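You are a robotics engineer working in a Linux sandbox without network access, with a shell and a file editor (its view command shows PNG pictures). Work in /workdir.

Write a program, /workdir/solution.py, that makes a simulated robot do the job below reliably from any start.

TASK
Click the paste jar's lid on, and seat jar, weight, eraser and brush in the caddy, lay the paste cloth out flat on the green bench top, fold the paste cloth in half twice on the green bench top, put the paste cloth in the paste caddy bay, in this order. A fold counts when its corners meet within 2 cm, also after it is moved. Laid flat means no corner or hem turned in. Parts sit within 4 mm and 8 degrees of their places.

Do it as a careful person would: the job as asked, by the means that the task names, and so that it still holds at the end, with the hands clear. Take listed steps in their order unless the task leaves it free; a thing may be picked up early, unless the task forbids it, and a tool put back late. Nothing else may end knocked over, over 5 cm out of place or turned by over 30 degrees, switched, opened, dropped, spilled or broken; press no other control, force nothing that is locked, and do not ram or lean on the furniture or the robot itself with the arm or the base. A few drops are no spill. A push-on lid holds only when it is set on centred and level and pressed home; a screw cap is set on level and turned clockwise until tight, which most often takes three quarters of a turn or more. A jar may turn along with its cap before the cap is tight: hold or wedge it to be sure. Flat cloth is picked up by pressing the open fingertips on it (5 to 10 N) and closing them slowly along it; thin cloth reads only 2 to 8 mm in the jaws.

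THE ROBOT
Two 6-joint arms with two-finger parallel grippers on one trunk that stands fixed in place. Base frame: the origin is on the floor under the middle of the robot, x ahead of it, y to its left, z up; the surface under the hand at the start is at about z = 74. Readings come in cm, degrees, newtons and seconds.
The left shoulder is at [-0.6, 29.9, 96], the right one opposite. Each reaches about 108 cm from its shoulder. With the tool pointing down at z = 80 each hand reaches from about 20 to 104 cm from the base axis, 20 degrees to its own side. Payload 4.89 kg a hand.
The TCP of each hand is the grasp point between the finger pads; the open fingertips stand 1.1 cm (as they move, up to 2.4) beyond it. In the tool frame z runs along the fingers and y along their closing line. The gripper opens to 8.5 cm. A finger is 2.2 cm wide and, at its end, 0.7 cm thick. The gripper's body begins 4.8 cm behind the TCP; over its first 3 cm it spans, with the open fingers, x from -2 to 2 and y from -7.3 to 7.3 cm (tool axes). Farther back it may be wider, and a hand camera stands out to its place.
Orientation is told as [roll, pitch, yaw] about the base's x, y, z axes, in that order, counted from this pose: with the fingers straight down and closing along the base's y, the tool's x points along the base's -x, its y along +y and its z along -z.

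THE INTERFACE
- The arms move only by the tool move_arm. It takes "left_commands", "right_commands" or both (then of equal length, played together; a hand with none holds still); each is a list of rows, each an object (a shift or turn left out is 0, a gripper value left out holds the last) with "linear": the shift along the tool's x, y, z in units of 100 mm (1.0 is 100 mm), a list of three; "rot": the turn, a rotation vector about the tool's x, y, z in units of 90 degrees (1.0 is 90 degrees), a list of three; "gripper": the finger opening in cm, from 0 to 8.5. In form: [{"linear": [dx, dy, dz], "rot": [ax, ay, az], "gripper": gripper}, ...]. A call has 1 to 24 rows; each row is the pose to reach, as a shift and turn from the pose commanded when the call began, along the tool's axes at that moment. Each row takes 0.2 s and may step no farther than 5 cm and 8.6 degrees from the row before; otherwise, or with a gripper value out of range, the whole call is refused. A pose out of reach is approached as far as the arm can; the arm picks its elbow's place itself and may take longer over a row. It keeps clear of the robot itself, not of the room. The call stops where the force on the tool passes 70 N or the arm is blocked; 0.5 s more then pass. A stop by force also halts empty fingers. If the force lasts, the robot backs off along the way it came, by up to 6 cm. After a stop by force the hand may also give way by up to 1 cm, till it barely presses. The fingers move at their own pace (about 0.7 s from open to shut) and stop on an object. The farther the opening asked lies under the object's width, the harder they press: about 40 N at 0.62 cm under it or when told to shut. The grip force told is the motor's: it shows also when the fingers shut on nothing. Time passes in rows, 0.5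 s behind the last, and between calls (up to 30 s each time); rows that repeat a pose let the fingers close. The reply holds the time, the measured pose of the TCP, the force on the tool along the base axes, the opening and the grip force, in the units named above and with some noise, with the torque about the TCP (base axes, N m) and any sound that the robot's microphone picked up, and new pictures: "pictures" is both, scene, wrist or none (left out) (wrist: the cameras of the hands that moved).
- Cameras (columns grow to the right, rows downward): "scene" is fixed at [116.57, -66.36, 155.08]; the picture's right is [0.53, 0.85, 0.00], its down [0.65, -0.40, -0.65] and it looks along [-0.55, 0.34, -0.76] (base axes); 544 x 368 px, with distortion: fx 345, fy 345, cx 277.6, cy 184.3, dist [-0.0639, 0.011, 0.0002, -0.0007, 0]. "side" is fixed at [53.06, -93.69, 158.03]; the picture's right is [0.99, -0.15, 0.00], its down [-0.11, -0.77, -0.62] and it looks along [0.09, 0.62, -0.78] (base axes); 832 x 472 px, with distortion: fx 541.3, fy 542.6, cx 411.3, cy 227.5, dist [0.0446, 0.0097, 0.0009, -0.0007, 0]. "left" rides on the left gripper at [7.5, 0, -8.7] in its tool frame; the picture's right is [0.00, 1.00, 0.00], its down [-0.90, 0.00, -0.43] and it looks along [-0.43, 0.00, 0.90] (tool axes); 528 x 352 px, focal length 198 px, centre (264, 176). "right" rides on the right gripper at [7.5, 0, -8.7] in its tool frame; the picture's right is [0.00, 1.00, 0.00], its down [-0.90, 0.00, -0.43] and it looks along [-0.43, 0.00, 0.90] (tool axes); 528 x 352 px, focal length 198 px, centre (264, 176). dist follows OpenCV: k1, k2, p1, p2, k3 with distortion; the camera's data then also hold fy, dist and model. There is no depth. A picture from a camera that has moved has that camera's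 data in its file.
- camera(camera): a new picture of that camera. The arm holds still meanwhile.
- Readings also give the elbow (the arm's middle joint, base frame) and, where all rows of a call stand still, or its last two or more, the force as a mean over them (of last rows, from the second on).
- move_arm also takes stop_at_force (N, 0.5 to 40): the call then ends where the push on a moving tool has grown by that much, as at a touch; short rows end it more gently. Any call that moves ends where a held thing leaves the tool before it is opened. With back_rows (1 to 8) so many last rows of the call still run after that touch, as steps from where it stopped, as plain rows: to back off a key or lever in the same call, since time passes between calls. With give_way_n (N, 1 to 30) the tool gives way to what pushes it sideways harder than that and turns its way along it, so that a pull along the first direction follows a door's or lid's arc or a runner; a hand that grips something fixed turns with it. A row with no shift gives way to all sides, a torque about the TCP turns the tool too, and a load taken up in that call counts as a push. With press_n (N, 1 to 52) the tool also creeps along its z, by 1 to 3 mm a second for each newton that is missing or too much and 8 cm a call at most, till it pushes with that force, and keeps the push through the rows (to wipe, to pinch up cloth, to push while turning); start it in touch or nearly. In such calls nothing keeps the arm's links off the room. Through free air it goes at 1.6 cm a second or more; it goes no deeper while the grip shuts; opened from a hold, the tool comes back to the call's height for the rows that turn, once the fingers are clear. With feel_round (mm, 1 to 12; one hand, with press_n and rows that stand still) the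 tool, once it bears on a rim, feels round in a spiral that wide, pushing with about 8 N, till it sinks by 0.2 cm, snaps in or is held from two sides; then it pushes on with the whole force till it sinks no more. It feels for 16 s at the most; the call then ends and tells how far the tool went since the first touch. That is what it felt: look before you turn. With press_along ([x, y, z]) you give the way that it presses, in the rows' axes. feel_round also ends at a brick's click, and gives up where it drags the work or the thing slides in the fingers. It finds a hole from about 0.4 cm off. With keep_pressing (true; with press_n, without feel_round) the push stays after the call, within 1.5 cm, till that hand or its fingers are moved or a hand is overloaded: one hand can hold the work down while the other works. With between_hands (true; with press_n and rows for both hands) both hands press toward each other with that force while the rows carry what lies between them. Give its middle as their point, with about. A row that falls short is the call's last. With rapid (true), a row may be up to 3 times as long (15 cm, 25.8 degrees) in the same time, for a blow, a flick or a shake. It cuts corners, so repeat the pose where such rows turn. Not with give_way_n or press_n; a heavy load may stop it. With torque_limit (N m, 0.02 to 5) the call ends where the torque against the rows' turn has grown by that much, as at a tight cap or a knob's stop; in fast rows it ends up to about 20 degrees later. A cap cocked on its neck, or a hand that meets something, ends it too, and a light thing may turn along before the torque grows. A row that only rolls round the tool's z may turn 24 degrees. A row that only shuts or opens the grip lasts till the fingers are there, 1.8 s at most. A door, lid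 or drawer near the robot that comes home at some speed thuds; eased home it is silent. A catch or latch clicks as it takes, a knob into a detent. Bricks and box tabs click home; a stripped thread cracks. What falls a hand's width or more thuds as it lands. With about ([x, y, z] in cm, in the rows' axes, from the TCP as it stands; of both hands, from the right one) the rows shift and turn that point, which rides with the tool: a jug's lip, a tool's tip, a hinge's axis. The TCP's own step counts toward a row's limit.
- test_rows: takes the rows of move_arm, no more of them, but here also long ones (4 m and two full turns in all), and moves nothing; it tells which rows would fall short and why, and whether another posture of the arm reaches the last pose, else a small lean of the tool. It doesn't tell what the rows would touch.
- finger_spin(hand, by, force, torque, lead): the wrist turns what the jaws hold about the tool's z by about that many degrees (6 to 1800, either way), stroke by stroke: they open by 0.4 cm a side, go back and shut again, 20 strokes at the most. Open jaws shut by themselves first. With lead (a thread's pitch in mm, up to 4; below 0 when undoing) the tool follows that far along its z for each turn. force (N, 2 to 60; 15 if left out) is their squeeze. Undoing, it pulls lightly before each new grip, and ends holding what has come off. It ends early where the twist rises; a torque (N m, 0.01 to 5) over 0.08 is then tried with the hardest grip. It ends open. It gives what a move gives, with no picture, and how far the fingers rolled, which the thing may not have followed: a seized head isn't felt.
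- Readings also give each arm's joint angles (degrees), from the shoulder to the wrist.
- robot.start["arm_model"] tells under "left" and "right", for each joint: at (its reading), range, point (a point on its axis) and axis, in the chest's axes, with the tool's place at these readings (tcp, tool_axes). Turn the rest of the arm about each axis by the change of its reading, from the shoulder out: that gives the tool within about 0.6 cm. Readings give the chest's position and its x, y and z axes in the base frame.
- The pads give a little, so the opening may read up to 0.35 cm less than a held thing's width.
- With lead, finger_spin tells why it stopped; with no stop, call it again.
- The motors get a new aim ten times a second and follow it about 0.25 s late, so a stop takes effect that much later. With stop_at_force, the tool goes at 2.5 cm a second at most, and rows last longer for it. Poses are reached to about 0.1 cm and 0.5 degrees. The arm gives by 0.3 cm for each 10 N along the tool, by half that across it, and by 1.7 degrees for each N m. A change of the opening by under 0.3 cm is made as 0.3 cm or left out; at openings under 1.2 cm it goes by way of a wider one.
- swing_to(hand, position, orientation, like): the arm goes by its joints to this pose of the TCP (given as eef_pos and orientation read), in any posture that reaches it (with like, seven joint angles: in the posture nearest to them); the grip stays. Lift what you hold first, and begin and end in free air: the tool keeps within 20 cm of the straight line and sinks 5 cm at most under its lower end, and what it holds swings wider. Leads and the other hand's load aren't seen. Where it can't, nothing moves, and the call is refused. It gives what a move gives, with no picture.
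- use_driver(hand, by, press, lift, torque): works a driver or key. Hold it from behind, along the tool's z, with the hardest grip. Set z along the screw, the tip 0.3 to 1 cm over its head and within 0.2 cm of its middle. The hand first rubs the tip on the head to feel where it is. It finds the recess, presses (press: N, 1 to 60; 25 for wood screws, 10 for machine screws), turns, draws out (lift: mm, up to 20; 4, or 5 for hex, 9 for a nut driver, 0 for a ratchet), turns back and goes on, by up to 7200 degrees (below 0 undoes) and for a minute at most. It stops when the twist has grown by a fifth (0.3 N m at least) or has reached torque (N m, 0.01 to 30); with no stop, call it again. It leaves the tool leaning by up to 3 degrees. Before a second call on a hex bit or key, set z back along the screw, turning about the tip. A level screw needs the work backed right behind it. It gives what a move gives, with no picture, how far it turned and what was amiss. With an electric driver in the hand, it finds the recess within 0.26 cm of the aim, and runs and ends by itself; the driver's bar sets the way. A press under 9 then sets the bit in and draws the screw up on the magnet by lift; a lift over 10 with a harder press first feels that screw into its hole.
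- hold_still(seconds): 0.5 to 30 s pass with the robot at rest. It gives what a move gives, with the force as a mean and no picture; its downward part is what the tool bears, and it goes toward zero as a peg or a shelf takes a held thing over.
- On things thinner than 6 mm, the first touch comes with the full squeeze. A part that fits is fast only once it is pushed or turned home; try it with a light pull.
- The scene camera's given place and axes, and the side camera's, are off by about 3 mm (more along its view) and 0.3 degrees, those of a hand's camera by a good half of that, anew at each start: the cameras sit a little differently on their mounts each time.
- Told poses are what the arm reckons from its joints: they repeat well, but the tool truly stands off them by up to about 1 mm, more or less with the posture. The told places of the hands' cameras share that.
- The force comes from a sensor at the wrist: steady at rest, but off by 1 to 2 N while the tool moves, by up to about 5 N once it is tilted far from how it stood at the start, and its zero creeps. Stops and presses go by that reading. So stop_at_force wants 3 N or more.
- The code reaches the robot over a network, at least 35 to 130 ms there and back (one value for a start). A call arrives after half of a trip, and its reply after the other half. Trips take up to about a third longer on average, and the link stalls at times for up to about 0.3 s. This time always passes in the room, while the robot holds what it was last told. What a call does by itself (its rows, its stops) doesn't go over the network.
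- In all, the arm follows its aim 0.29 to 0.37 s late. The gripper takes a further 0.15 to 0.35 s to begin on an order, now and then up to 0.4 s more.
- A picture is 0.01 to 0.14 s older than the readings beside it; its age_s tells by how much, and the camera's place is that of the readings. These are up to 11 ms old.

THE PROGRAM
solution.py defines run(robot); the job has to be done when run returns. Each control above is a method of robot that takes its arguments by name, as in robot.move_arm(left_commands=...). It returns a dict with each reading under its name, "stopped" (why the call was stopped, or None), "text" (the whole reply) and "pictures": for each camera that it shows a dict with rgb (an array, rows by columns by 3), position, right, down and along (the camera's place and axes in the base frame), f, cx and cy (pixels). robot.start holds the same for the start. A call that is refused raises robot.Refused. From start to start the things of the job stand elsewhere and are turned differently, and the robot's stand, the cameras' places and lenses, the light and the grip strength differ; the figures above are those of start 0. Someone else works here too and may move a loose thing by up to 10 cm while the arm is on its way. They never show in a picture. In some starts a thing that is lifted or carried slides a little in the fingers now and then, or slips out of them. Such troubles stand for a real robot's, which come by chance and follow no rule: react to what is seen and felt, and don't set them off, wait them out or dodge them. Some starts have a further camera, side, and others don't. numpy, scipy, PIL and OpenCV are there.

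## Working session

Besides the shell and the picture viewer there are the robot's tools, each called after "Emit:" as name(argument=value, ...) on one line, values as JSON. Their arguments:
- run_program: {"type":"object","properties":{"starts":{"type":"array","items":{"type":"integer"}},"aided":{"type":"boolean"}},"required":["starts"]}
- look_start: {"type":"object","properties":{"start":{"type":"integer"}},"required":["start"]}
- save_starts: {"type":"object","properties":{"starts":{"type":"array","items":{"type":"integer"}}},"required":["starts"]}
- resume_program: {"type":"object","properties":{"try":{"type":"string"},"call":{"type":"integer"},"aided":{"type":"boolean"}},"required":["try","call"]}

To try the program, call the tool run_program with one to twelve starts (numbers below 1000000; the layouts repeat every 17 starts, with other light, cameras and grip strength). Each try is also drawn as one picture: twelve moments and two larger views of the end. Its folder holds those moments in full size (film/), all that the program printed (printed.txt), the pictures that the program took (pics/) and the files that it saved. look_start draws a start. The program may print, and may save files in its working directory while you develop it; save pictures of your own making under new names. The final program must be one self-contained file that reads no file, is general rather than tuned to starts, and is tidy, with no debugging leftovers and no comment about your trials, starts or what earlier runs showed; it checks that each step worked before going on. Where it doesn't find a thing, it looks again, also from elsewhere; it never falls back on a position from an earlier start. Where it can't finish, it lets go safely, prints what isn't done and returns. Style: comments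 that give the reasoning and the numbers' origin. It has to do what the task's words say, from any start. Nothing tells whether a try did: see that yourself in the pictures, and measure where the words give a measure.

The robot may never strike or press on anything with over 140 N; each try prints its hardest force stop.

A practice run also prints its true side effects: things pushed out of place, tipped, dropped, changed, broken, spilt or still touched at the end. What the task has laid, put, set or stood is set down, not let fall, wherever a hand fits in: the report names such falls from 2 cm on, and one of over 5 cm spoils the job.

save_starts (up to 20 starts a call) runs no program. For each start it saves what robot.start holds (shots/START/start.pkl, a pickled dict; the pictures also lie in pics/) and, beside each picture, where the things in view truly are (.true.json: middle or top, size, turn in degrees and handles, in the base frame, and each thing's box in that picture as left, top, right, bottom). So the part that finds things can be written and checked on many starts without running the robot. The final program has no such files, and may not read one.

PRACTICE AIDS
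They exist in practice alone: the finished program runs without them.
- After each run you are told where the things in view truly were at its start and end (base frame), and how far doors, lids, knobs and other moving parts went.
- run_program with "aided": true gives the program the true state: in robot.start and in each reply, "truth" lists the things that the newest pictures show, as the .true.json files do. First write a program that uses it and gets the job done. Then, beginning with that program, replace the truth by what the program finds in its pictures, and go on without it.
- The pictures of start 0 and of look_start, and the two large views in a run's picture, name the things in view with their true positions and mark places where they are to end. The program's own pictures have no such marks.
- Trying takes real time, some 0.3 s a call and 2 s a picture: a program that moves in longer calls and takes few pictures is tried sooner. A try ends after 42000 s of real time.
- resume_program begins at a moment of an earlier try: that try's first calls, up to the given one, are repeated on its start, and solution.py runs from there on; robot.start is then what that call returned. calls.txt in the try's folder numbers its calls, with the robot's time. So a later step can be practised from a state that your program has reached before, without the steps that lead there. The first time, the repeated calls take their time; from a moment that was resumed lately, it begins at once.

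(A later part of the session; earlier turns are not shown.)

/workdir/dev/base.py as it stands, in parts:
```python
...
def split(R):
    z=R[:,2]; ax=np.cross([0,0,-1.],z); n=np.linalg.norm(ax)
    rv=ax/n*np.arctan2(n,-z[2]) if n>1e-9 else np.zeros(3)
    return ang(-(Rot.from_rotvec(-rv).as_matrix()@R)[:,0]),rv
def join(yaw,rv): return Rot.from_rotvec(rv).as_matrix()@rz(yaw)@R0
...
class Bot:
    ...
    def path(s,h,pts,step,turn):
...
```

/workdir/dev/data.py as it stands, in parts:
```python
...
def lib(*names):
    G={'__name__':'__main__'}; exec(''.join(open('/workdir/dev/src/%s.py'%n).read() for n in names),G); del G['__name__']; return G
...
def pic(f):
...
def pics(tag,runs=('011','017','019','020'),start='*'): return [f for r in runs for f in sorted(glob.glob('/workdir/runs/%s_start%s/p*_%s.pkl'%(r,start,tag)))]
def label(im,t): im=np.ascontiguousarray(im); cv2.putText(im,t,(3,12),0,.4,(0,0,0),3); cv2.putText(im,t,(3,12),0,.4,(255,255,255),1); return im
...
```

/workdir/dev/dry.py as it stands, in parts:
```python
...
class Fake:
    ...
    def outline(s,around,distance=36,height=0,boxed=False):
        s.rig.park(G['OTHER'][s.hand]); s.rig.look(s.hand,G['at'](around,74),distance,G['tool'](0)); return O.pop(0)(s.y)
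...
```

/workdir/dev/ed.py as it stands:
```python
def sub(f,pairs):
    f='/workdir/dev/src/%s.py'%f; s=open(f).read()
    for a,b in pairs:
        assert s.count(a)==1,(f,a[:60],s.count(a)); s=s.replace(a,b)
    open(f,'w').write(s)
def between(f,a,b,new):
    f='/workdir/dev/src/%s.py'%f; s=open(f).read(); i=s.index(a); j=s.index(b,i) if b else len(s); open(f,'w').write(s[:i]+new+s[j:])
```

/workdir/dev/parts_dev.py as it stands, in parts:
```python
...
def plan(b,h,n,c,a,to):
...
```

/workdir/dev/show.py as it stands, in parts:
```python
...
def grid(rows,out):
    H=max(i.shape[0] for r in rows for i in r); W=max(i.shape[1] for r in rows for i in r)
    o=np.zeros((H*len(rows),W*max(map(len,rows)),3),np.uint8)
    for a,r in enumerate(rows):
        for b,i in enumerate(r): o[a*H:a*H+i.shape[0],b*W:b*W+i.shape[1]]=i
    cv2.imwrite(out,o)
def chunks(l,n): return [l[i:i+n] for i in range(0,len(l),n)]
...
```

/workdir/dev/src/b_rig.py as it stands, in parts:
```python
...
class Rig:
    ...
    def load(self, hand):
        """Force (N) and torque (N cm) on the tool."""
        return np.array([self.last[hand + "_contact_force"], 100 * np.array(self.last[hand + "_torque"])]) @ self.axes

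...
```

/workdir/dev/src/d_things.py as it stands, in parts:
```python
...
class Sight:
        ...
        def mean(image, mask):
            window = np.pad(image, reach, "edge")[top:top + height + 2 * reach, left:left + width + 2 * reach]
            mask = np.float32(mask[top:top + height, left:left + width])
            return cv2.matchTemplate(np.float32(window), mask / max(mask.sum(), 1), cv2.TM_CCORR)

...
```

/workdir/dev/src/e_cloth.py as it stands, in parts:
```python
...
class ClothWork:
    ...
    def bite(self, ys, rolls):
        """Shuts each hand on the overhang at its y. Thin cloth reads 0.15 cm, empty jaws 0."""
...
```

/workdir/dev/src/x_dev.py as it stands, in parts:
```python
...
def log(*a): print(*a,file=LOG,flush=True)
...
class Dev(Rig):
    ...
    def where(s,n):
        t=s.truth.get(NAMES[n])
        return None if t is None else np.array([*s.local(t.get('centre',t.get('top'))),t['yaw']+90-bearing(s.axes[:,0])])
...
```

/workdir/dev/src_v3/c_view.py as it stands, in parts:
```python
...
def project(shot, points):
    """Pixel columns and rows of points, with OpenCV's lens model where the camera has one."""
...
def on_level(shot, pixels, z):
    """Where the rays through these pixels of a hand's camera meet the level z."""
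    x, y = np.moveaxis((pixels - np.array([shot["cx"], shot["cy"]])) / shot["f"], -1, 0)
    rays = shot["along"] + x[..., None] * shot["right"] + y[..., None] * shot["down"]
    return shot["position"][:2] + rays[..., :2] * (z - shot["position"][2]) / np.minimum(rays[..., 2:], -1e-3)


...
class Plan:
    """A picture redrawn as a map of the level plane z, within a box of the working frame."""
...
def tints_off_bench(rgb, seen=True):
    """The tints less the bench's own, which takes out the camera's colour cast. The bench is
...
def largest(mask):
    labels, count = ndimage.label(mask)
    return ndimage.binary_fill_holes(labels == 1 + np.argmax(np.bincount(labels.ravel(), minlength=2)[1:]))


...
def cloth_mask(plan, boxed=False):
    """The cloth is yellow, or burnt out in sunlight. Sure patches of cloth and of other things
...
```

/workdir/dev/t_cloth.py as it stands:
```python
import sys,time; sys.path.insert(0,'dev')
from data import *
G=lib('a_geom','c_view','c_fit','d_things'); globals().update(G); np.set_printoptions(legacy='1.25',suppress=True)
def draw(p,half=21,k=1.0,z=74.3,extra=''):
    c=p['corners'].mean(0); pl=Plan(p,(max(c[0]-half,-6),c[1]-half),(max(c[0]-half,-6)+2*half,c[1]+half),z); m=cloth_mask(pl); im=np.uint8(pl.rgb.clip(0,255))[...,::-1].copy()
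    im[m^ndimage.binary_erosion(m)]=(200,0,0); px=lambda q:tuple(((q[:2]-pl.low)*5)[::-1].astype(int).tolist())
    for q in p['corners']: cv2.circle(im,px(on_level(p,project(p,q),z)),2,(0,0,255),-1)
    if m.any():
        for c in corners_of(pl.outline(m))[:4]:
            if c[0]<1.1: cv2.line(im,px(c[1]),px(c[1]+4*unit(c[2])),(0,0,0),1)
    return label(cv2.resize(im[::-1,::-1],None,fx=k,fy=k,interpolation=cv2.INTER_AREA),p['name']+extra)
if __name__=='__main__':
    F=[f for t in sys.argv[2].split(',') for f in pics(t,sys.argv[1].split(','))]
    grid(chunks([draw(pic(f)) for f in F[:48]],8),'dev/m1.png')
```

```bash
cd /workdir; cat dev/t_seq.py dev/t_raw.py; grep -n "LAID\|bite\|far\|comb" runs/028_start407/log.txt | cut -c1-200 | head -24; ls runs/028_start407 | grep laid | tr '\n' ' '
```

```text
import sys; sys.path.insert(0,'dev')
from t_cloth import *
F=[f for a in sys.argv[3:] for s,lo,hi in [a.split(':')] for f in sorted(sum([pics(t,[sys.argv[1]],s) for t in sys.argv[2].split(',')],[]))[int(lo):int(hi)]]
grid(chunks([draw(pic(f),18,float(os.environ.get('K',1.1))) for f in F],8),'dev/m1.png')
import sys; sys.path.insert(0,'dev')
from data import *
G=lib('a_geom','c_view')
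F=[f for t in sys.argv[2].split(',') for f in pics(t,sys.argv[1].split(','),sys.argv[3] if len(sys.argv)>3 else '*')]
k=float(os.environ.get('K',1)); n=int(os.environ.get('N',3))
def d(f):
    p=pic(f); im=p['rgb'][...,::-1].copy()
    for i,u in enumerate(G['project'](p,p['corners'])): cv2.circle(im,tuple(int(v) for v in u.clip(-999,999)),2,[(0,0,255),(255,0,0),(0,0,0),(255,0,255)][i],-1)
    return label(cv2.resize(im,None,fx=k,fy=k,interpolation=cv2.INTER_AREA),p['name'])
grid(chunks([d(f) for f in F[:int(os.environ.get('M',12))]],n),'dev/m1.png')
35:LAID area 0.47 lack 8.0 side 18.6 idle 0 | [[39.7 -29.5 0.5] [37.7 -44.2 0.5] [55.0 -42.5 3.1] [51.9 -30.8 0.1]] 0.45 5.0
37:LAID area 0.85 lack 5.1 side 21.8 idle 0 | [[10.1 -21.7 0.5] [24.3 -39.0 0.4] [10.5 -50.9 0.2] [-2.9 -32.2 -3.9]] 0.82 2.6
53:bite [('r', -20, [1.0, 3.0, 2.0], 0.29), ('l', -10.0, [-0.0, -0.0, 1.0], 0.2)]
54:comb 23.5
55:LAID area 0.93 lack 1.4 side 22.4 idle 1 | [[1.2 -42.8 0.1] [26.8 -43.4 0.2] [27.0 -24.2 0.1] [1.3 -23.6 0.1]] 0.88 0.8
67:bite [('r', -20, [1.0, 3.0, 4.0], 0.23), ('l', -10.0, [0.0, -0.0, 3.0], 0.16)]
68:far 24.0
69:LAID area 0.76 lack 2.6 side 22.6 idle 1 | [[-0.8 -43.4 -4.7] [20.5 -43.3 0.2] [20.7 -24.1 0.1] [-1.3 -23.9 -4.6]] 0.77 0.7
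71:LAID area 0.95 lack 1.4 side 22.6 idle 1 | [[2.1 -43.2 0.1] [27.7 -43.5 0.2] [27.9 -24.3 0.1] [2.2 -24.0 0.1]] 0.87 0.7
83:bite [('r', -20, [1.0, 4.0, 4.0], 0.23), ('l', -10.0, [-0.0, 0.0, 1.0], 0.16)]
84:far 24.0
85:LAID area 0.77 lack 2.5 side 22.4 idle 2 | [[-0.9 -43.7 -4.7] [20.4 -43.2 0.2] [20.5 -24.1 0.1] [-1.3 -24.2 -4.7]] 0.77 0.7
87:LAID area 0.95 lack 1.2 side 22.8 idle 2 | [[2.1 -43.5 0.1] [27.7 -43.3 0.2] [27.9 -24.1 0.1] [2.1 -24.2 0.1]] 0.88 0.7
99:bite [('r', -20, [1.0, 4.0, 2.0], 0.23), ('l', -10.0, [-0.0, 0.0, 2.0], 0.16)]
100:far 24.0
101:LAID area 0.77 lack 2.5 side 22.4 idle 3 | [[-1.0 -43.7 -4.7] [20.4 -43.4 0.2] [20.5 -24.2 0.1] [-1.3 -24.3 -4.7]] 0.74 0.7
103:LAID area 0.94 lack 1.3 side 22.8 idle 3 | [[1.9 -43.5 0.1] [27.5 -43.4 0.2] [27.7 -24.1 0.1] [1.8 -24.2 0.1]] 0.87 0.7
115:bite [('r', -20, [1.0, 3.0, 2.0], 0.23), ('l', -10.0, [-0.0, 0.0, 1.0], 0.16)]
116:far 24.0
117:LAID area 0.77 lack 2.6 side 22.6 idle 4 | [[-0.8 -43.7 -4.8] [20.5 -43.4 0.2] [20.4 -24.1 0.1] [-1.4 -24.4 -4.7]] 0.74 0.7
119:LAID area 0.95 lack 1.3 side 22.8 idle 4 | [[1.9 -43.4 0.1] [27.6 -43.3 0.2] [27.7 -24.0 0.1] [1.9 -24.2 0.1]] 0.88 0.7
121:LAID area 0.77 lack 3.9 side 22.2 idle 0 | [[7.7 -46.3 2.2] [-3.5 -32.8 -3.4] [9.5 -21.5 1.0] [22.9 -36.4 0.3]] 0.74 3.5
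137:bite [('r', -20, [1.0, 4.0, 3.0], 0.29), ('l', -10.0, [-7.0, -0.0, 3.0], 0.29)]
138:comb 23.5
p043_laid.pkl p044_laid.pkl p045_laid.pkl p049_laid.pkl p051_laid.pkl p052_laid.pkl p054_laid.pkl p055_laid.pkl p057_laid.pkl p058_laid.pkl p060_laid.pkl p061_laid.pkl p062_laid.pkl p066_laid.pkl p068_laid.pkl p069_laid.pkl 
```

```bash
cd /workdir; python3 - <<'E'
import glob,re
for f in sorted(glob.glob('/workdir/runs/028_start*/log.txt')):
    L=open(f).read().split('\n'); o=[]
    for i,l in enumerate(L):
        if l.startswith('bite'):
            nxt=[x.split()[0] for x in L[i+1:i+4] if x and x[0]!=' '][:1]
            o.append((nxt or ['?'])[0][:1]+'/'.join(re.findall(r'\], (0\.\d+)\)',l)).replace('0.',''))
    print(f[23:26],*o)
E
grep -h "FOLD2\|OVER\|BAY\|arcend" runs/028_start40[0458]/log.txt | cut -c1-210; K=0.75 N=4 M=8 python3 dev/t_raw.py 028 bay
```

```text
400 f16/19 f16/16 h19/19 a24 B24
401 c24/24 f16/19 h16/16 a24 B32
402 c21/44
403 f16/24 f16/24 f16/2 f16/24 f16/24 f24/16 f24/16
404 f15/15 h15/15 a15 c15/15 f11/15 h15/15 a24 B4
405 f16/16 h16/16 a23 B36
406 c29 f16/16 h16/16 a24 B4
407 c29/2 f23/16 f23/16 f23/16 f23/16 c29/29 f2/2 h2/2 a23 B4
408 c24/29 f15/2 h2/2 a24 B4
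409 f16/24 f16/24 f16/24 f16/24 f16/24 c29/29 f2/16 h2/2 a29 T32
410 c23/21 c23/21 f16/16 h16/16 c23/29 c23/29 c29/29 f16/16 h16/16 a29 B39
411
arcend | [[6.4 -14.9 0.6] [6.0 -14.8 0.4] [5.9 -14.5 2.4] [5.4 -15.1 2.5]] 0.26 2.9
FOLD2 [12.8 14.3] | 1.6 [  5.6 -14.7] [[0.9 -0.2 0.3] [0.3 -0.0 0.1] [-0.5 0.3 0.5] [-0.7 -0.1 0.1]] 0.26
OVER [ -1.5 -13.9] | 1.8 [ -0.6 -13.8] [[0.8 0.4 0.3] [0.4 0.3 0.1] [-0.7 -0.3 0.7] [-0.5 -0.4 0.1]] 0.27
BAY [array([13.3, 14.2]), array([1.6, 0.9])] | 5.1 [29.3  6.1] [[1.3 1.1 0.9] [2.5 1.0 1.1] [-1.9 -0.8 1.0] [-2.0 -1.3 0.9]] 0.22
arcend | [[6.0 -18.3 0.1] [5.7 -18.2 2.5] [9.5 -30.5 3.1] [6.5 -18.4 0.3]] 0.26 4.1
FOLD2 [13.2 15.1] | 13.7 [  6.7 -21.9] [[-0.6 3.6 0.1] [-1.6 2.5 0.4] [2.5 -9.5 2.6] [-0.3 3.5 0.3]] 0.26
arcend | [[5.7 -17.2 0.1] [5.8 -17.6 2.5] [5.7 -18.0 2.5] [6.0 -17.5 0.3]] 0.27 3.6
FOLD2 [13.2 13.8] | 0.6 [  5.7 -17.6] [[-0.1 0.3 0.1] [-0.1 -0.2 0.5] [-0.1 -0.2 0.3] [0.3 0.0 0.3]] 0.27
OVER [ -1.7 -16.8] | 0.7 [ -1.3 -17.3] [[-0.2 0.2 0.1] [-0.0 -0.3 0.6] [-0.0 -0.1 0.3] [0.2 0.2 0.2]] 0.27
BAY [array([13.8, 14.2]), array([1.1, 1.6])] | 1.8 [26.4  4.6] [[-1.0 -0.2 1.8] [0.7 0.2 2.4] [0.6 0.2 2.0] [-0.4 -0.2 2.1]] 0.22
arcend | [[6.3 -10.5 0.3] [6.1 -10.4 0.2] [6.0 -10.3 2.5] [5.5 -10.8 2.6]] 0.27 3.5
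FOLD2 [13.2 13.7] | 0.8 [  5.9 -10.5] [[0.4 -0.0 0.3] [0.2 0.1 0.1] [-0.2 -0.0 0.8] [-0.3 -0.0 0.3]] 0.27
OVER [-1.8 -9.6] | 1.2 [-1.1 -9.8] [[0.4 0.3 0.3] [0.1 0.3 0.1] [-0.3 -0.4 0.9] [-0.1 -0.1 0.3]] 0.27
BAY [array([ 8. , 14.5]), array([2. , 2.3])] | 0.8 [27.2  4.4] [[0.2 0.1 3.1] [-0.1 0.1 2.9] [-0.1 -0.1 3.7] [-0.0 -0.1 3.2]] 0.14
arcend | [[6.2 -10.2 2.4] [6.0 -9.9 0.1] [6.4 -10.4 0.3] [5.7 -10.7 2.6]] 0.27 2.9
FOLD2 [13.2 13.8] | 1.1 [  5.8 -10.1] [[-0.2 0.1 0.3] [0.2 0.3 0.1] [0.5 -0.3 0.3] [-0.5 -0.1 0.1]] 0.28
OVER [-1.8 -9.1] | 1.3 [-0.8 -9.5] [[-0.4 -0.4 0.5] [0.1 0.4 0.1] [0.6 0.2 0.2] [-0.3 -0.3 0.2]] 0.28
BAY [array([ 7.7, 14.6]), array([1.5, 1.5])] | 1.0 [27.3  4.8] [[-0.2 -0.4 2.3] [0.1 0.4 1.8] [0.2 0.2 2.1] [-0.1 -0.2 2.1]] 0.14
```

View /workdir/dev/m1.png

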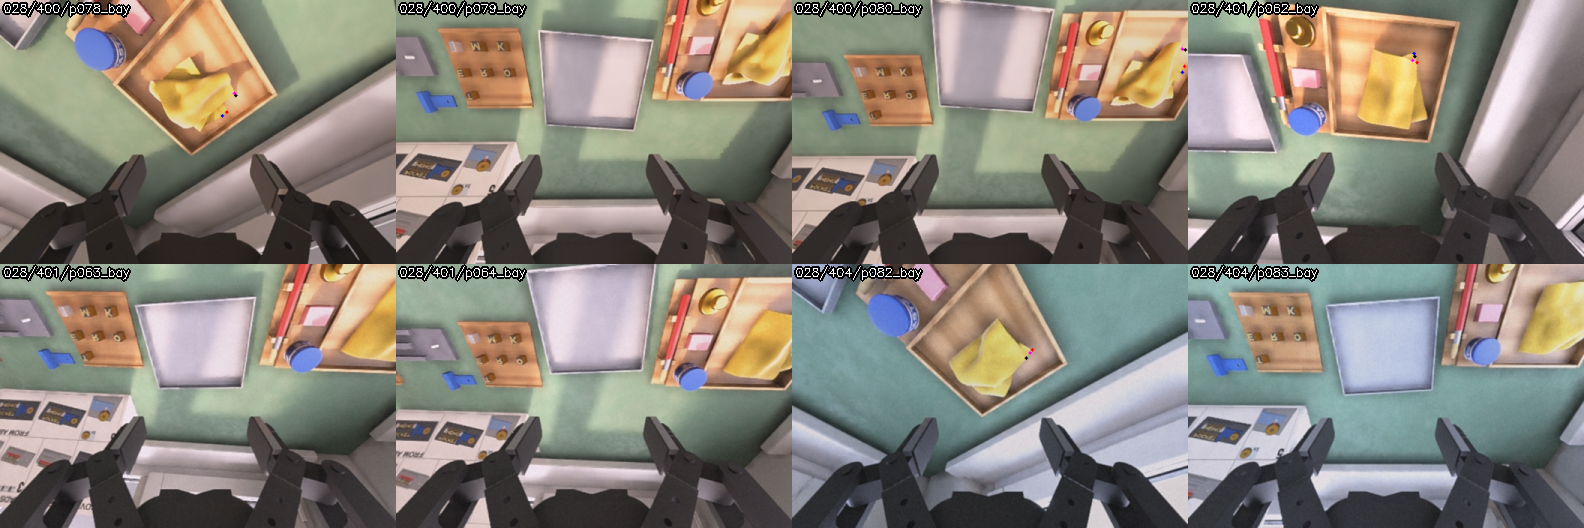

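```bash
cd /workdir; cat > dev/t_fold.py <<'E'
"""errors of the folds (true corners): fold 1 upper-lower per end; fold 2 upper-lower in (aim, along)"""
import sys,glob,re,numpy as np
np.set_printoptions(precision=1,suppress=True,legacy='1.25')
def C(l): return np.array(re.findall(r'-?\d+\.\d+',l[l.index('[[',l.index('|')):l.rindex(']]')]),float).reshape(4,3)
def rot(v,a): a=np.radians(a); return np.array([v[0]*np.cos(a)+v[1]*np.sin(a),-v[0]*np.sin(a)+v[1]*np.cos(a)])
for f in sorted(sum([glob.glob('/workdir/runs/%s_start*/log.txt'%r) for r in sys.argv[1].split(',')],[])):
    n=f.split('start')[1][:-8]; up=None
    for l in open(f):
        if '|' not in l and not l.startswith('bite'): continue
        w=l.split()[0]
        if w=='bite': bite=l
        if w=='down': c=C(l); up=np.argsort(c[:,2])[2:]; lo=np.argsort(c[:,2])[:2]; up=up[np.argsort(c[up,1])]; lo=lo[np.argsort(c[lo,1])]; d0=(c[up]-c[lo])[:,:2]
        if w=='FOLD1': c=C(l); print(n,'F1 r,l: held',d0[0],d0[1],'laid',(c[up]-c[lo])[0,:2],(c[up]-c[lo])[1,:2],l.split('|')[0][6:])
        if w=='out': last=C(l)
        if w=='arcend':
            c=C(l); R,L=[up[0],lo[0]],[up[1],lo[1]]; e=rot(c[R].mean(0)-c[L].mean(0),-15); moved=rot(c[L].mean(0)-last[L].mean(0),-15); x0=last[R,0]
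        if w=='FOLD2':
            c=C(l); print('     F2',bite.split("'")[1],bite.split()[-1][:-2],'x0',x0,'lower moved',moved,'held',e,'laid',rot(c[R].mean(0)-c[L].mean(0),-15),l.split('|')[0][6:],l.split('|')[1].split()[0])
E
python3 dev/t_fold.py 028
```

```text
400 F1 r,l: held [0.1 0.1] [1.  0.2] laid [-0.2  0.1] [0.5 0. ] [13.3 26.2] 
     F2 l 0.24 x0 [-1.5 -1.4] lower moved [0.5 1.2] held [-0.5 -0.1] laid [-1.2 -0.1] [12.8 14.3]  1.6
401 F1 r,l: held [ 1.1 -0.4] [0.9 0.1] laid [ 0.6 -0.4] [0.5 0.1] [13.3 26.8] 
     F2 l 0.24 x0 [-0.9 -1.5] lower moved [0.6 1.7] held [-0.2 -0.9] laid [-0.4 -0.9] [13.2 14. ]  1.4
404 F1 r,l: held [ 1.1 -0.2] [ 1.1 -0.2] laid [1. 0.] [0.3 0. ] [13.2 26.8] 
     F2 l 0.15 x0 [-0.4 -1.3] lower moved [0.5 1. ] held [ 2.9 -5.4] laid [ 2.7 -6.6] [13.2 15.1]  13.7
404 F1 r,l: held [ 0.5 -0.1] [ 1.  -0.2] laid [0.2 0. ] [ 0.3 -0.2] [13.1 26.4] 
     F2 l 0.24 x0 [-1.3 -1.5] lower moved [0.2 1.9] held [ 0.  -0.5] laid [-0.1 -0.4] [13.2 13.8]  0.6
405 F1 r,l: held [0.4 0. ] [ 0.6 -0.1] laid [0. 0.] [0.2 0. ] [13.2 26.2] 
     F2 l 0.23 x0 [-1.7 -1.5] lower moved [0.7 1.7] held [-0.4 -0.2] laid [-0.5 -0.2] [13.2 13.7]  0.8
406 F1 r,l: held [ 0.7 -0.3] [0.9 0. ] laid [ 0.1 -0.2] [0.6 0.1] [13.1 26.4] 
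     F2 l 0.24 x0 [-1.7 -1.7] lower moved [0.3 1.1] held [-0.2  0. ] laid [-0.4  0.1] [13.6 13.9]  0.8
407 F1 r,l: held [ 1.  -0.4] [1.1 0.3] laid [ 0.9 -0.4] [ 0.7 -0.1] [13.2 26.6] 
     F2 l 0.23 x0 [-0.5 -1.4] lower moved [0.5 1.1] held [ 0.  -0.5] laid [-0.  -0.4] [13.3 14.1]  0.9
408 F1 r,l: held [0.  0.2] [4.4 0.1] laid [-0.3  0.2] [1.9 0. ] [13.3 26.3] 
     F2 l 0.24 x0 [-1.7 -1.5] lower moved [0.2 1.4] held [-0.2 -0.4] laid [-0.7 -0.2] [13.2 13.8]  1.1
409 F1 r,l: held [0.2 0.8] [ 0.8 -0.3] laid [-0.2  0.6] [ 0.4 -0.3] [13.3 26.1] 
     F2 l 0.29 x0 [-1.5 -1.5] lower moved [0.5 1.3] held [-0.4 -0.4] laid [-1.1 -0.5] [12.9 14.5]  2.0
410 F1 r,l: held [2.  0.2] [1.2 0.4] laid [1.1 0.1] [0.9 0.1] [12.  26.6] 
410 F1 r,l: held [0.9 0.2] [0.9 0.5] laid [0.4 0. ] [0.4 0.4] [13.2 26.3] 
     F2 l 0.29 x0 [-1.5 -1.8] lower moved [0.3 1.6] held [-0.4 -0.5] laid [-0.3 -0.3] [13.3 13.9]  1.4
```

```bash
cd /workdir; grep -n "half\|down\|FOLD1" runs/028_start410/log.txt | cut -c1-190 | head -4; sed -n '/^LAID area 0.42 lack 14/,$p' runs/028_start402/log.txt | grep -v level | cut -c1-175 | head -24; K=0.9 python3 dev/t_seq.py 028 laid,out 402:0:24
```

```text
68:half [  2.6 -22.2] True [  4.9 -48.1] True | [[3.4 -48.2 0.1] [8.6 -47.8 6.2] [8.7 -22.1 6.0] [2.6 -22.9 0.1]] 0.58 6.2
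69:down | [[3.4 -48.2 0.1] [5.4 -48.0 2.5] [3.7 -22.4 2.4] [2.5 -22.8 0.1]] 0.52 2.8
70:FOLD1 [12.  26.6] | [[3.4 -48.2 0.1] [4.5 -48.1 0.3] [3.4 -22.7 0.3] [2.5 -22.8 0.1]] 0.52 2.2
104:half [  2.8 -22.8] True [  4.1 -48.1] True | [[8.7 -47.5 6.1] [8.7 -21.8 6.0] [2.7 -23.0 0.8] [3.8 -48.1 0.1]] 0.58 6.2
LAID area 0.42 lack 14.5 side 21.3 idle 0 | [[5.3 -35.9 0.3] [27.1 -37.5 3.1] [10.1 -35.7 0.1] [1.9 -26.7 0.1]] 0.4 3.1
out False [[4.7, -21.6], [-0.2, -45.8]] | [[11.7 -44.2 0.3] [10.0 -21.0 0.2] [10.3 -39.6 0.1] [3.4 -49.6 0.1]] 0.42 2.4
out False [[1.6, -22.4], [1.2, -47.0]] | [[12.7 -43.2 0.3] [6.5 -20.7 0.1] [10.5 -38.9 0.1] [5.6 -50.1 0.1]] 0.42 2.4
out True [[-0.8, -23.0], [-1.8, -46.8]] | [[9.5 -43.1 0.3] [3.2 -20.9 0.1] [7.3 -38.9 0.1] [2.7 -50.2 0.1]] 0.43 2.4
out False [[0.2, -22.5], [1.2, -46.7]] | [[12.5 -42.7 0.3] [4.8 -20.8 0.1] [10.1 -38.6 0.1] [5.6 -49.8 0.1]] 0.42 2.5
out False [[0.9, -23.3], [1.7, -47.3]] | [[13.0 -43.4 0.3] [5.9 -21.2 0.1] [10.7 -39.2 0.1] [5.8 -50.2 0.1]] 0.42 2.4
out True [[-1.6, -24.8], [-1.9, -46.8]] | [[9.7 -43.4 0.3] [3.8 -21.0 0.1] [7.5 -39.2 0.1] [2.3 -50.2 0.1]] 0.42 2.7
bite [('r', 0, [1.0, -1.0, 3.0], 0.21), ('l', 0.0, [-2.0, 0.0, 6.0], 0.44)]
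comb 24
LAID area 0.41 lack 15.3 side 23.7 idle 1 | [[19.3 -36.0 0.1] [24.0 -23.6 0.1] [13.6 -35.3 2.9] [27.6 -48.4 0.1]] 0.39 3.6
out False [[16.4, -25.0], [-4.2, -35.8]] | [[8.8 -38.9 0.1] [-2.9 -35.1 -6.5] [10.2 -44.1 2.9] [19.0 -27.5 0.1]] 0.41 3.0
out False [[9.6, -31.8], [6.7, -45.3]] | [[9.6 -37.4 0.1] [-3.2 -45.0 -3.5] [14.9 -38.3 3.1] [4.8 -22.3 0.1]] 0.42 3.1
TROUBLE the cloth does not slide as it should
LAID area 0.13 lack 15.0 side 11.2 idle 2 | [[9.6 -37.4 0.1] [-3.2 -45.0 -3.5] [14.9 -38.3 3.1] [4.8 -22.3 0.1]] 0.42 3.1
pinch t 542.7 right [ 10.5 -33.7  79.1] -28 [ 0. -0.] F [-0.3, -0.2, -0.1] w 0.32
LAID area 0.41 lack 12.6 side 21.6 idle 0 | [[25.0 -23.7 0.1] [2.4 -32.9 1.0] [27.4 -29.9 0.1] [15.3 -33.2 0.4]] 0.43 3.8
out False [[3.0, -30.2], [0.6, -45.2]] | [[20.3 -39.2 0.1] [1.4 -24.1 0.9] [15.8 -44.3 0.1] [6.8 -34.9 0.6]] 0.44 3.8
out True [[-1.5, -30.1], [-1.9, -42.6]] | [[16.8 -33.6 0.1] [-1.0 -23.5 -4.8] [13.2 -39.4 0.1] [2.6 -31.5 0.6]] 0.43 3.8
TROUBLE the cloth does not slide as it should
TROUBLE the cloth was not found
LAID area 0.09 lack 12.6 side 15.0 idle 1 | [[16.8 -33.6 0.1] [-1.0 -23.5 -4.8] [13.2 -39.4 0.1] [2.6 -31.5 0.6]] 0.43 3.8
  STOP 632.4 stopped in row 1 (left hand): the held thing left the tool; the commanded pose is now the measured o
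TROUBLE stopped in row 1 (left hand): the held thing left the tool
TROUBLE the cloth was not found
```

View /workdir/dev/m1.png

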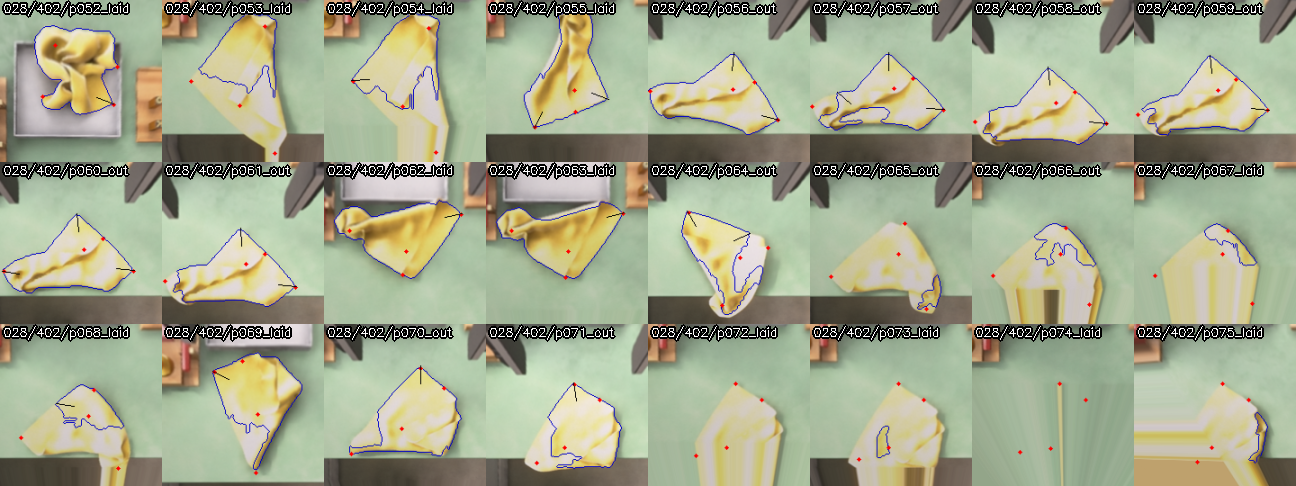

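```bash
cd /workdir; cat dev/t_cloth.py; python3 - <<'E'
import sys; sys.path.insert(0,'dev')
from data import *
G=lib('a_geom','c_view')
ims=[]
for n in (53,55,64,65,66,69,70,71,72):
    f=glob.glob('runs/028_start402/p%03d_*.pkl'%n)[0]; p=pic('/workdir/'+f); ims.append(label(p['rgb'][...,::-1].copy(),p['name']+' %s'%p['position'].round()))
grid(chunks(ims,3),'dev/m1.png')
E
```

```text
import sys,time; sys.path.insert(0,'dev')
from data import *
G=lib('a_geom','c_view','c_fit','d_things'); globals().update(G); np.set_printoptions(legacy='1.25',suppress=True)
def draw(p,half=21,k=1.0,z=74.3,extra=''):
    c=p['corners'].mean(0); pl=Plan(p,(max(c[0]-half,-6),c[1]-half),(max(c[0]-half,-6)+2*half,c[1]+half),z); m=cloth_mask(pl); im=np.uint8(pl.rgb.clip(0,255))[...,::-1].copy()
    im[m^ndimage.binary_erosion(m)]=(200,0,0); px=lambda q:tuple(((q[:2]-pl.low)*5)[::-1].astype(int).tolist())
    for q in p['corners']: cv2.circle(im,px(on_level(p,project(p,q),z)),2,(0,0,255),-1)
    if m.any():
        for c in corners_of(pl.outline(m))[:4]:
            if c[0]<1.1: cv2.line(im,px(c[1]),px(c[1]+4*unit(c[2])),(0,0,0),1)
    return label(cv2.resize(im[::-1,::-1],None,fx=k,fy=k,interpolation=cv2.INTER_AREA),p['name']+extra)
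if __name__=='__main__':
    F=[f for t in sys.argv[2].split(',') for f in pics(t,sys.argv[1].split(','))]
    grid(chunks([draw(pic(f)) for f in F[:48]],8),'dev/m1.png')
```

View /workdir/dev/m1.png

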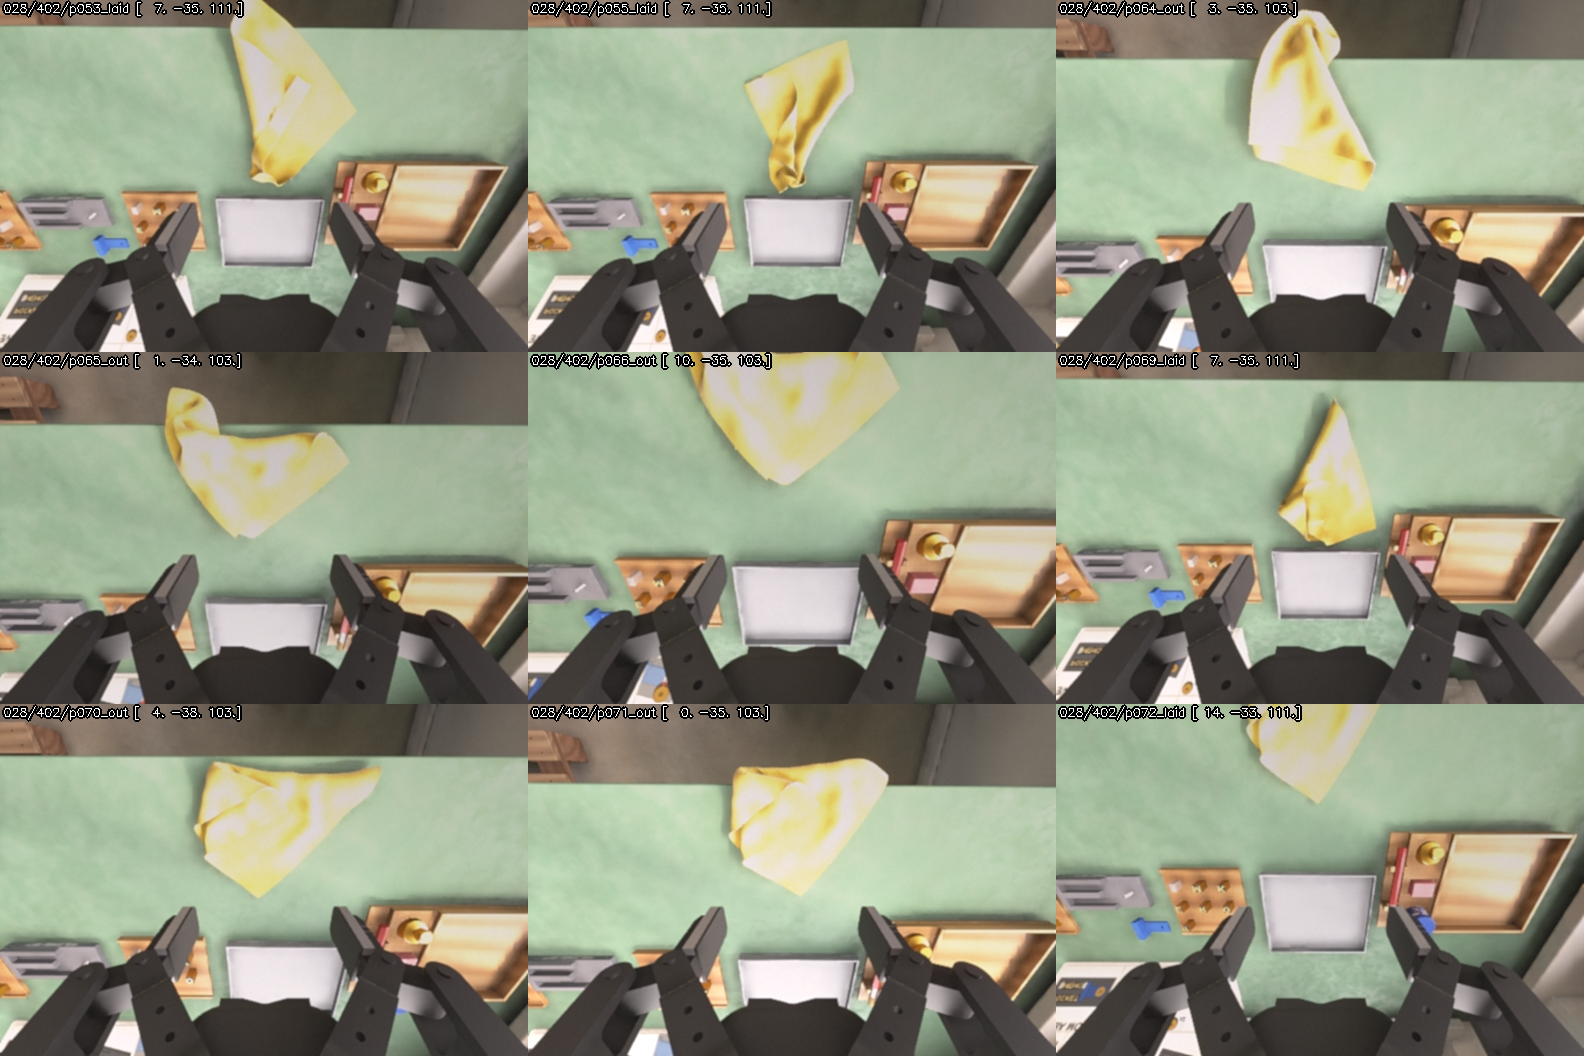

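```bash
cd /workdir; cat > dev/t_mask.py <<'E'
"""regression of cloth_mask: area against the true open share, true corners against the mask"""
import sys; sys.path.insert(0,'dev')
from t_cloth import *
from multiprocessing import Pool
def one(f):
    p=pic(f); C=p['corners']; c=C.mean(0)
    if c[0]>25 or C[:,2].min()<68 or C[:,2].max()>79: return None
    u=project(p,C)
    if u[:,1].min()<8 or u[:,1].max()>215 or u[:,0].min()<5 or u[:,0].max()>523: return None
    t=np.array([p['position'][0]+6,p['position'][1]])
    pl=Plan(p,(max(-6,t[0]-24),t[1]-30),t+[20,30],74.2); m=cloth_mask(pl)
    if not m.any(): return f,0,p['open'],9
    o=pl.outline(m); a=cv2.contourArea(np.float32(o))/625
    d=max(-cv2.pointPolygonTest(np.float32(o),tuple(on_level(p,project(p,q),74.2)),True) for q in C if q[2]>73.3) if C[:,2].max()>73.3 else 0
    return f,a,p['open'],d
if __name__=='__main__':
    F=[f for t in('laid','out','fold1','fold2') for f in pics(t,sys.argv[1].split(','))]
    R=[r for r in Pool(8).map(one,F) if r]; old=pickle.load(open('/tmp/mask_old.pkl','rb')) if os.path.exists('/tmp/mask_old.pkl') else {}
    bad=[r for r in R if abs(r[1]-1.07*r[2])>.11 or r[3]>1.0]
    import collections
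    print(len(R),'bad',len(bad),dict(collections.Counter(r[0].split('runs/')[1].split('/')[0].replace('_start','/') for r in bad)))
    if len(sys.argv)>2 and sys.argv[2]=='save': pickle.dump({r[0]:r for r in R},open('/tmp/mask_old.pkl','wb'))
    if len(sys.argv)>2 and sys.argv[2]=='diff': bad=[r for r in R if r[0] in old and abs(r[1]-old[r[0]][1])>.012]; print('changed',len(bad))
    bad=bad[::max(1,-(-len(bad)//32))]
    if bad: grid(chunks([draw(pic(r[0]),19,1.0,extra=' %.2f/%.2f'%(r[1],r[2])) for r in bad],8),'dev/m1.png')
E
nproc; time python3 dev/t_mask.py 021,022,026,028 save
```

```text
2
848 bad 85 {'021/15': 1, '022/215': 3, '026/213': 1, '026/215': 1, '026/304': 24, '026/309': 7, '026/317': 24, '028/402': 21, '028/403': 1, '028/406': 1, '028/409': 1}
real	0m29.784s
user	0m50.276s
sys	0m3.701s
```

View /workdir/dev/m1.png

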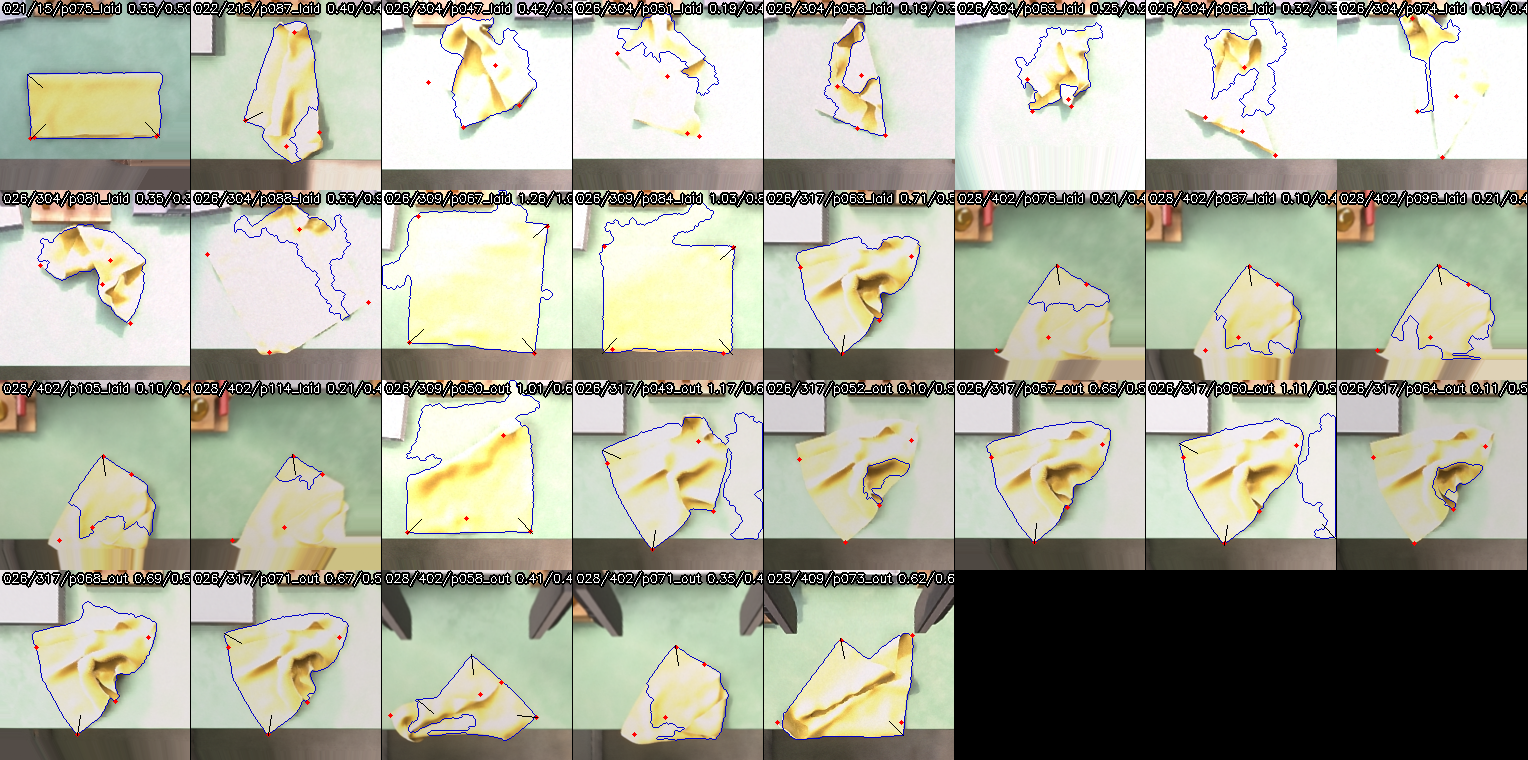

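```bash
cd /workdir; cat > /tmp/ed7.py <<'E'
import sys; sys.path.insert(0,'/workdir/dev')
from ed import *
between('c_view','def burnt_out','def corners_of','''def cloth_mask(plan, boxed=False):
    """The cloth is yellow, but in strong light it pales to cream and white, as do the tray, the
    wood and the sunlit bench. So sure patches of cloth and of other things are grown until they
    meet at the sharpest edge between them. Cream is sure only on the free front of the bench,
    and beyond the edge only light yellow is, as the floor may be brown."""
    red, blue, light = tints_off_bench(plan.rgb, plan.seen)
    free = ((plan.x < 20) | (plan.x < 28) & (plan.y < -22.5)) & (not boxed)
    yellow = (red > 0.1) & (blue < -0.2 - 1.6 * np.maximum(red - 0.27, 0)) & (light > np.where(plan.x < 0.5, -0.7, -1.4))
    pale = (light > 0) & ((red > 0.1) & (free | (blue < 0.1)) | (red > 0.02) & (red - blue > 0.15))
    cream = pale & free & (plan.x > 0) & plan.seen
    cream &= red - blue > max(0.2, 0.6 * np.percentile(np.append((red - blue)[cream], 0), 90))
    core = ndimage.binary_erosion((yellow | cream) & plan.seen, iterations=3)
    core = ndimage.binary_fill_holes(core & largest(ndimage.binary_dilation(core, iterations=6)))
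    if core.sum() < 4 * plan.scale ** 2:
        return core & False
    seeds = core + 2 * ~ndimage.binary_dilation((yellow | pale) & plan.seen, iterations=3) * ~core
    seeds[(ndimage.distance_transform_edt(~core) > 3.3 * plan.scale) & ~free] = 2
    colours = np.clip(128 + np.stack([500 * red, 150 * blue, 100 * light], -1) - [60, 0, 0], 0, 255)
    grown = cv2.watershed(colours.astype(np.uint8), seeds.astype(np.int32))
    return largest(ndimage.binary_opening(grown != 2) & ndimage.binary_dilation(grown == 1))


''')
E
cp dev/src/c_view.py /tmp/c_view_old.py; python3 /tmp/ed7.py; python3 dev/t_mask.py 021,022,026,028
```

```text
848 bad 122 {'021/15': 1, '022/215': 16, '026/213': 1, '026/215': 7, '026/304': 22, '026/309': 28, '026/317': 25, '026/325': 3, '028/401': 3, '028/402': 12, '028/406': 1, '028/410': 1, '028/403': 1, '028/409': 1}
```

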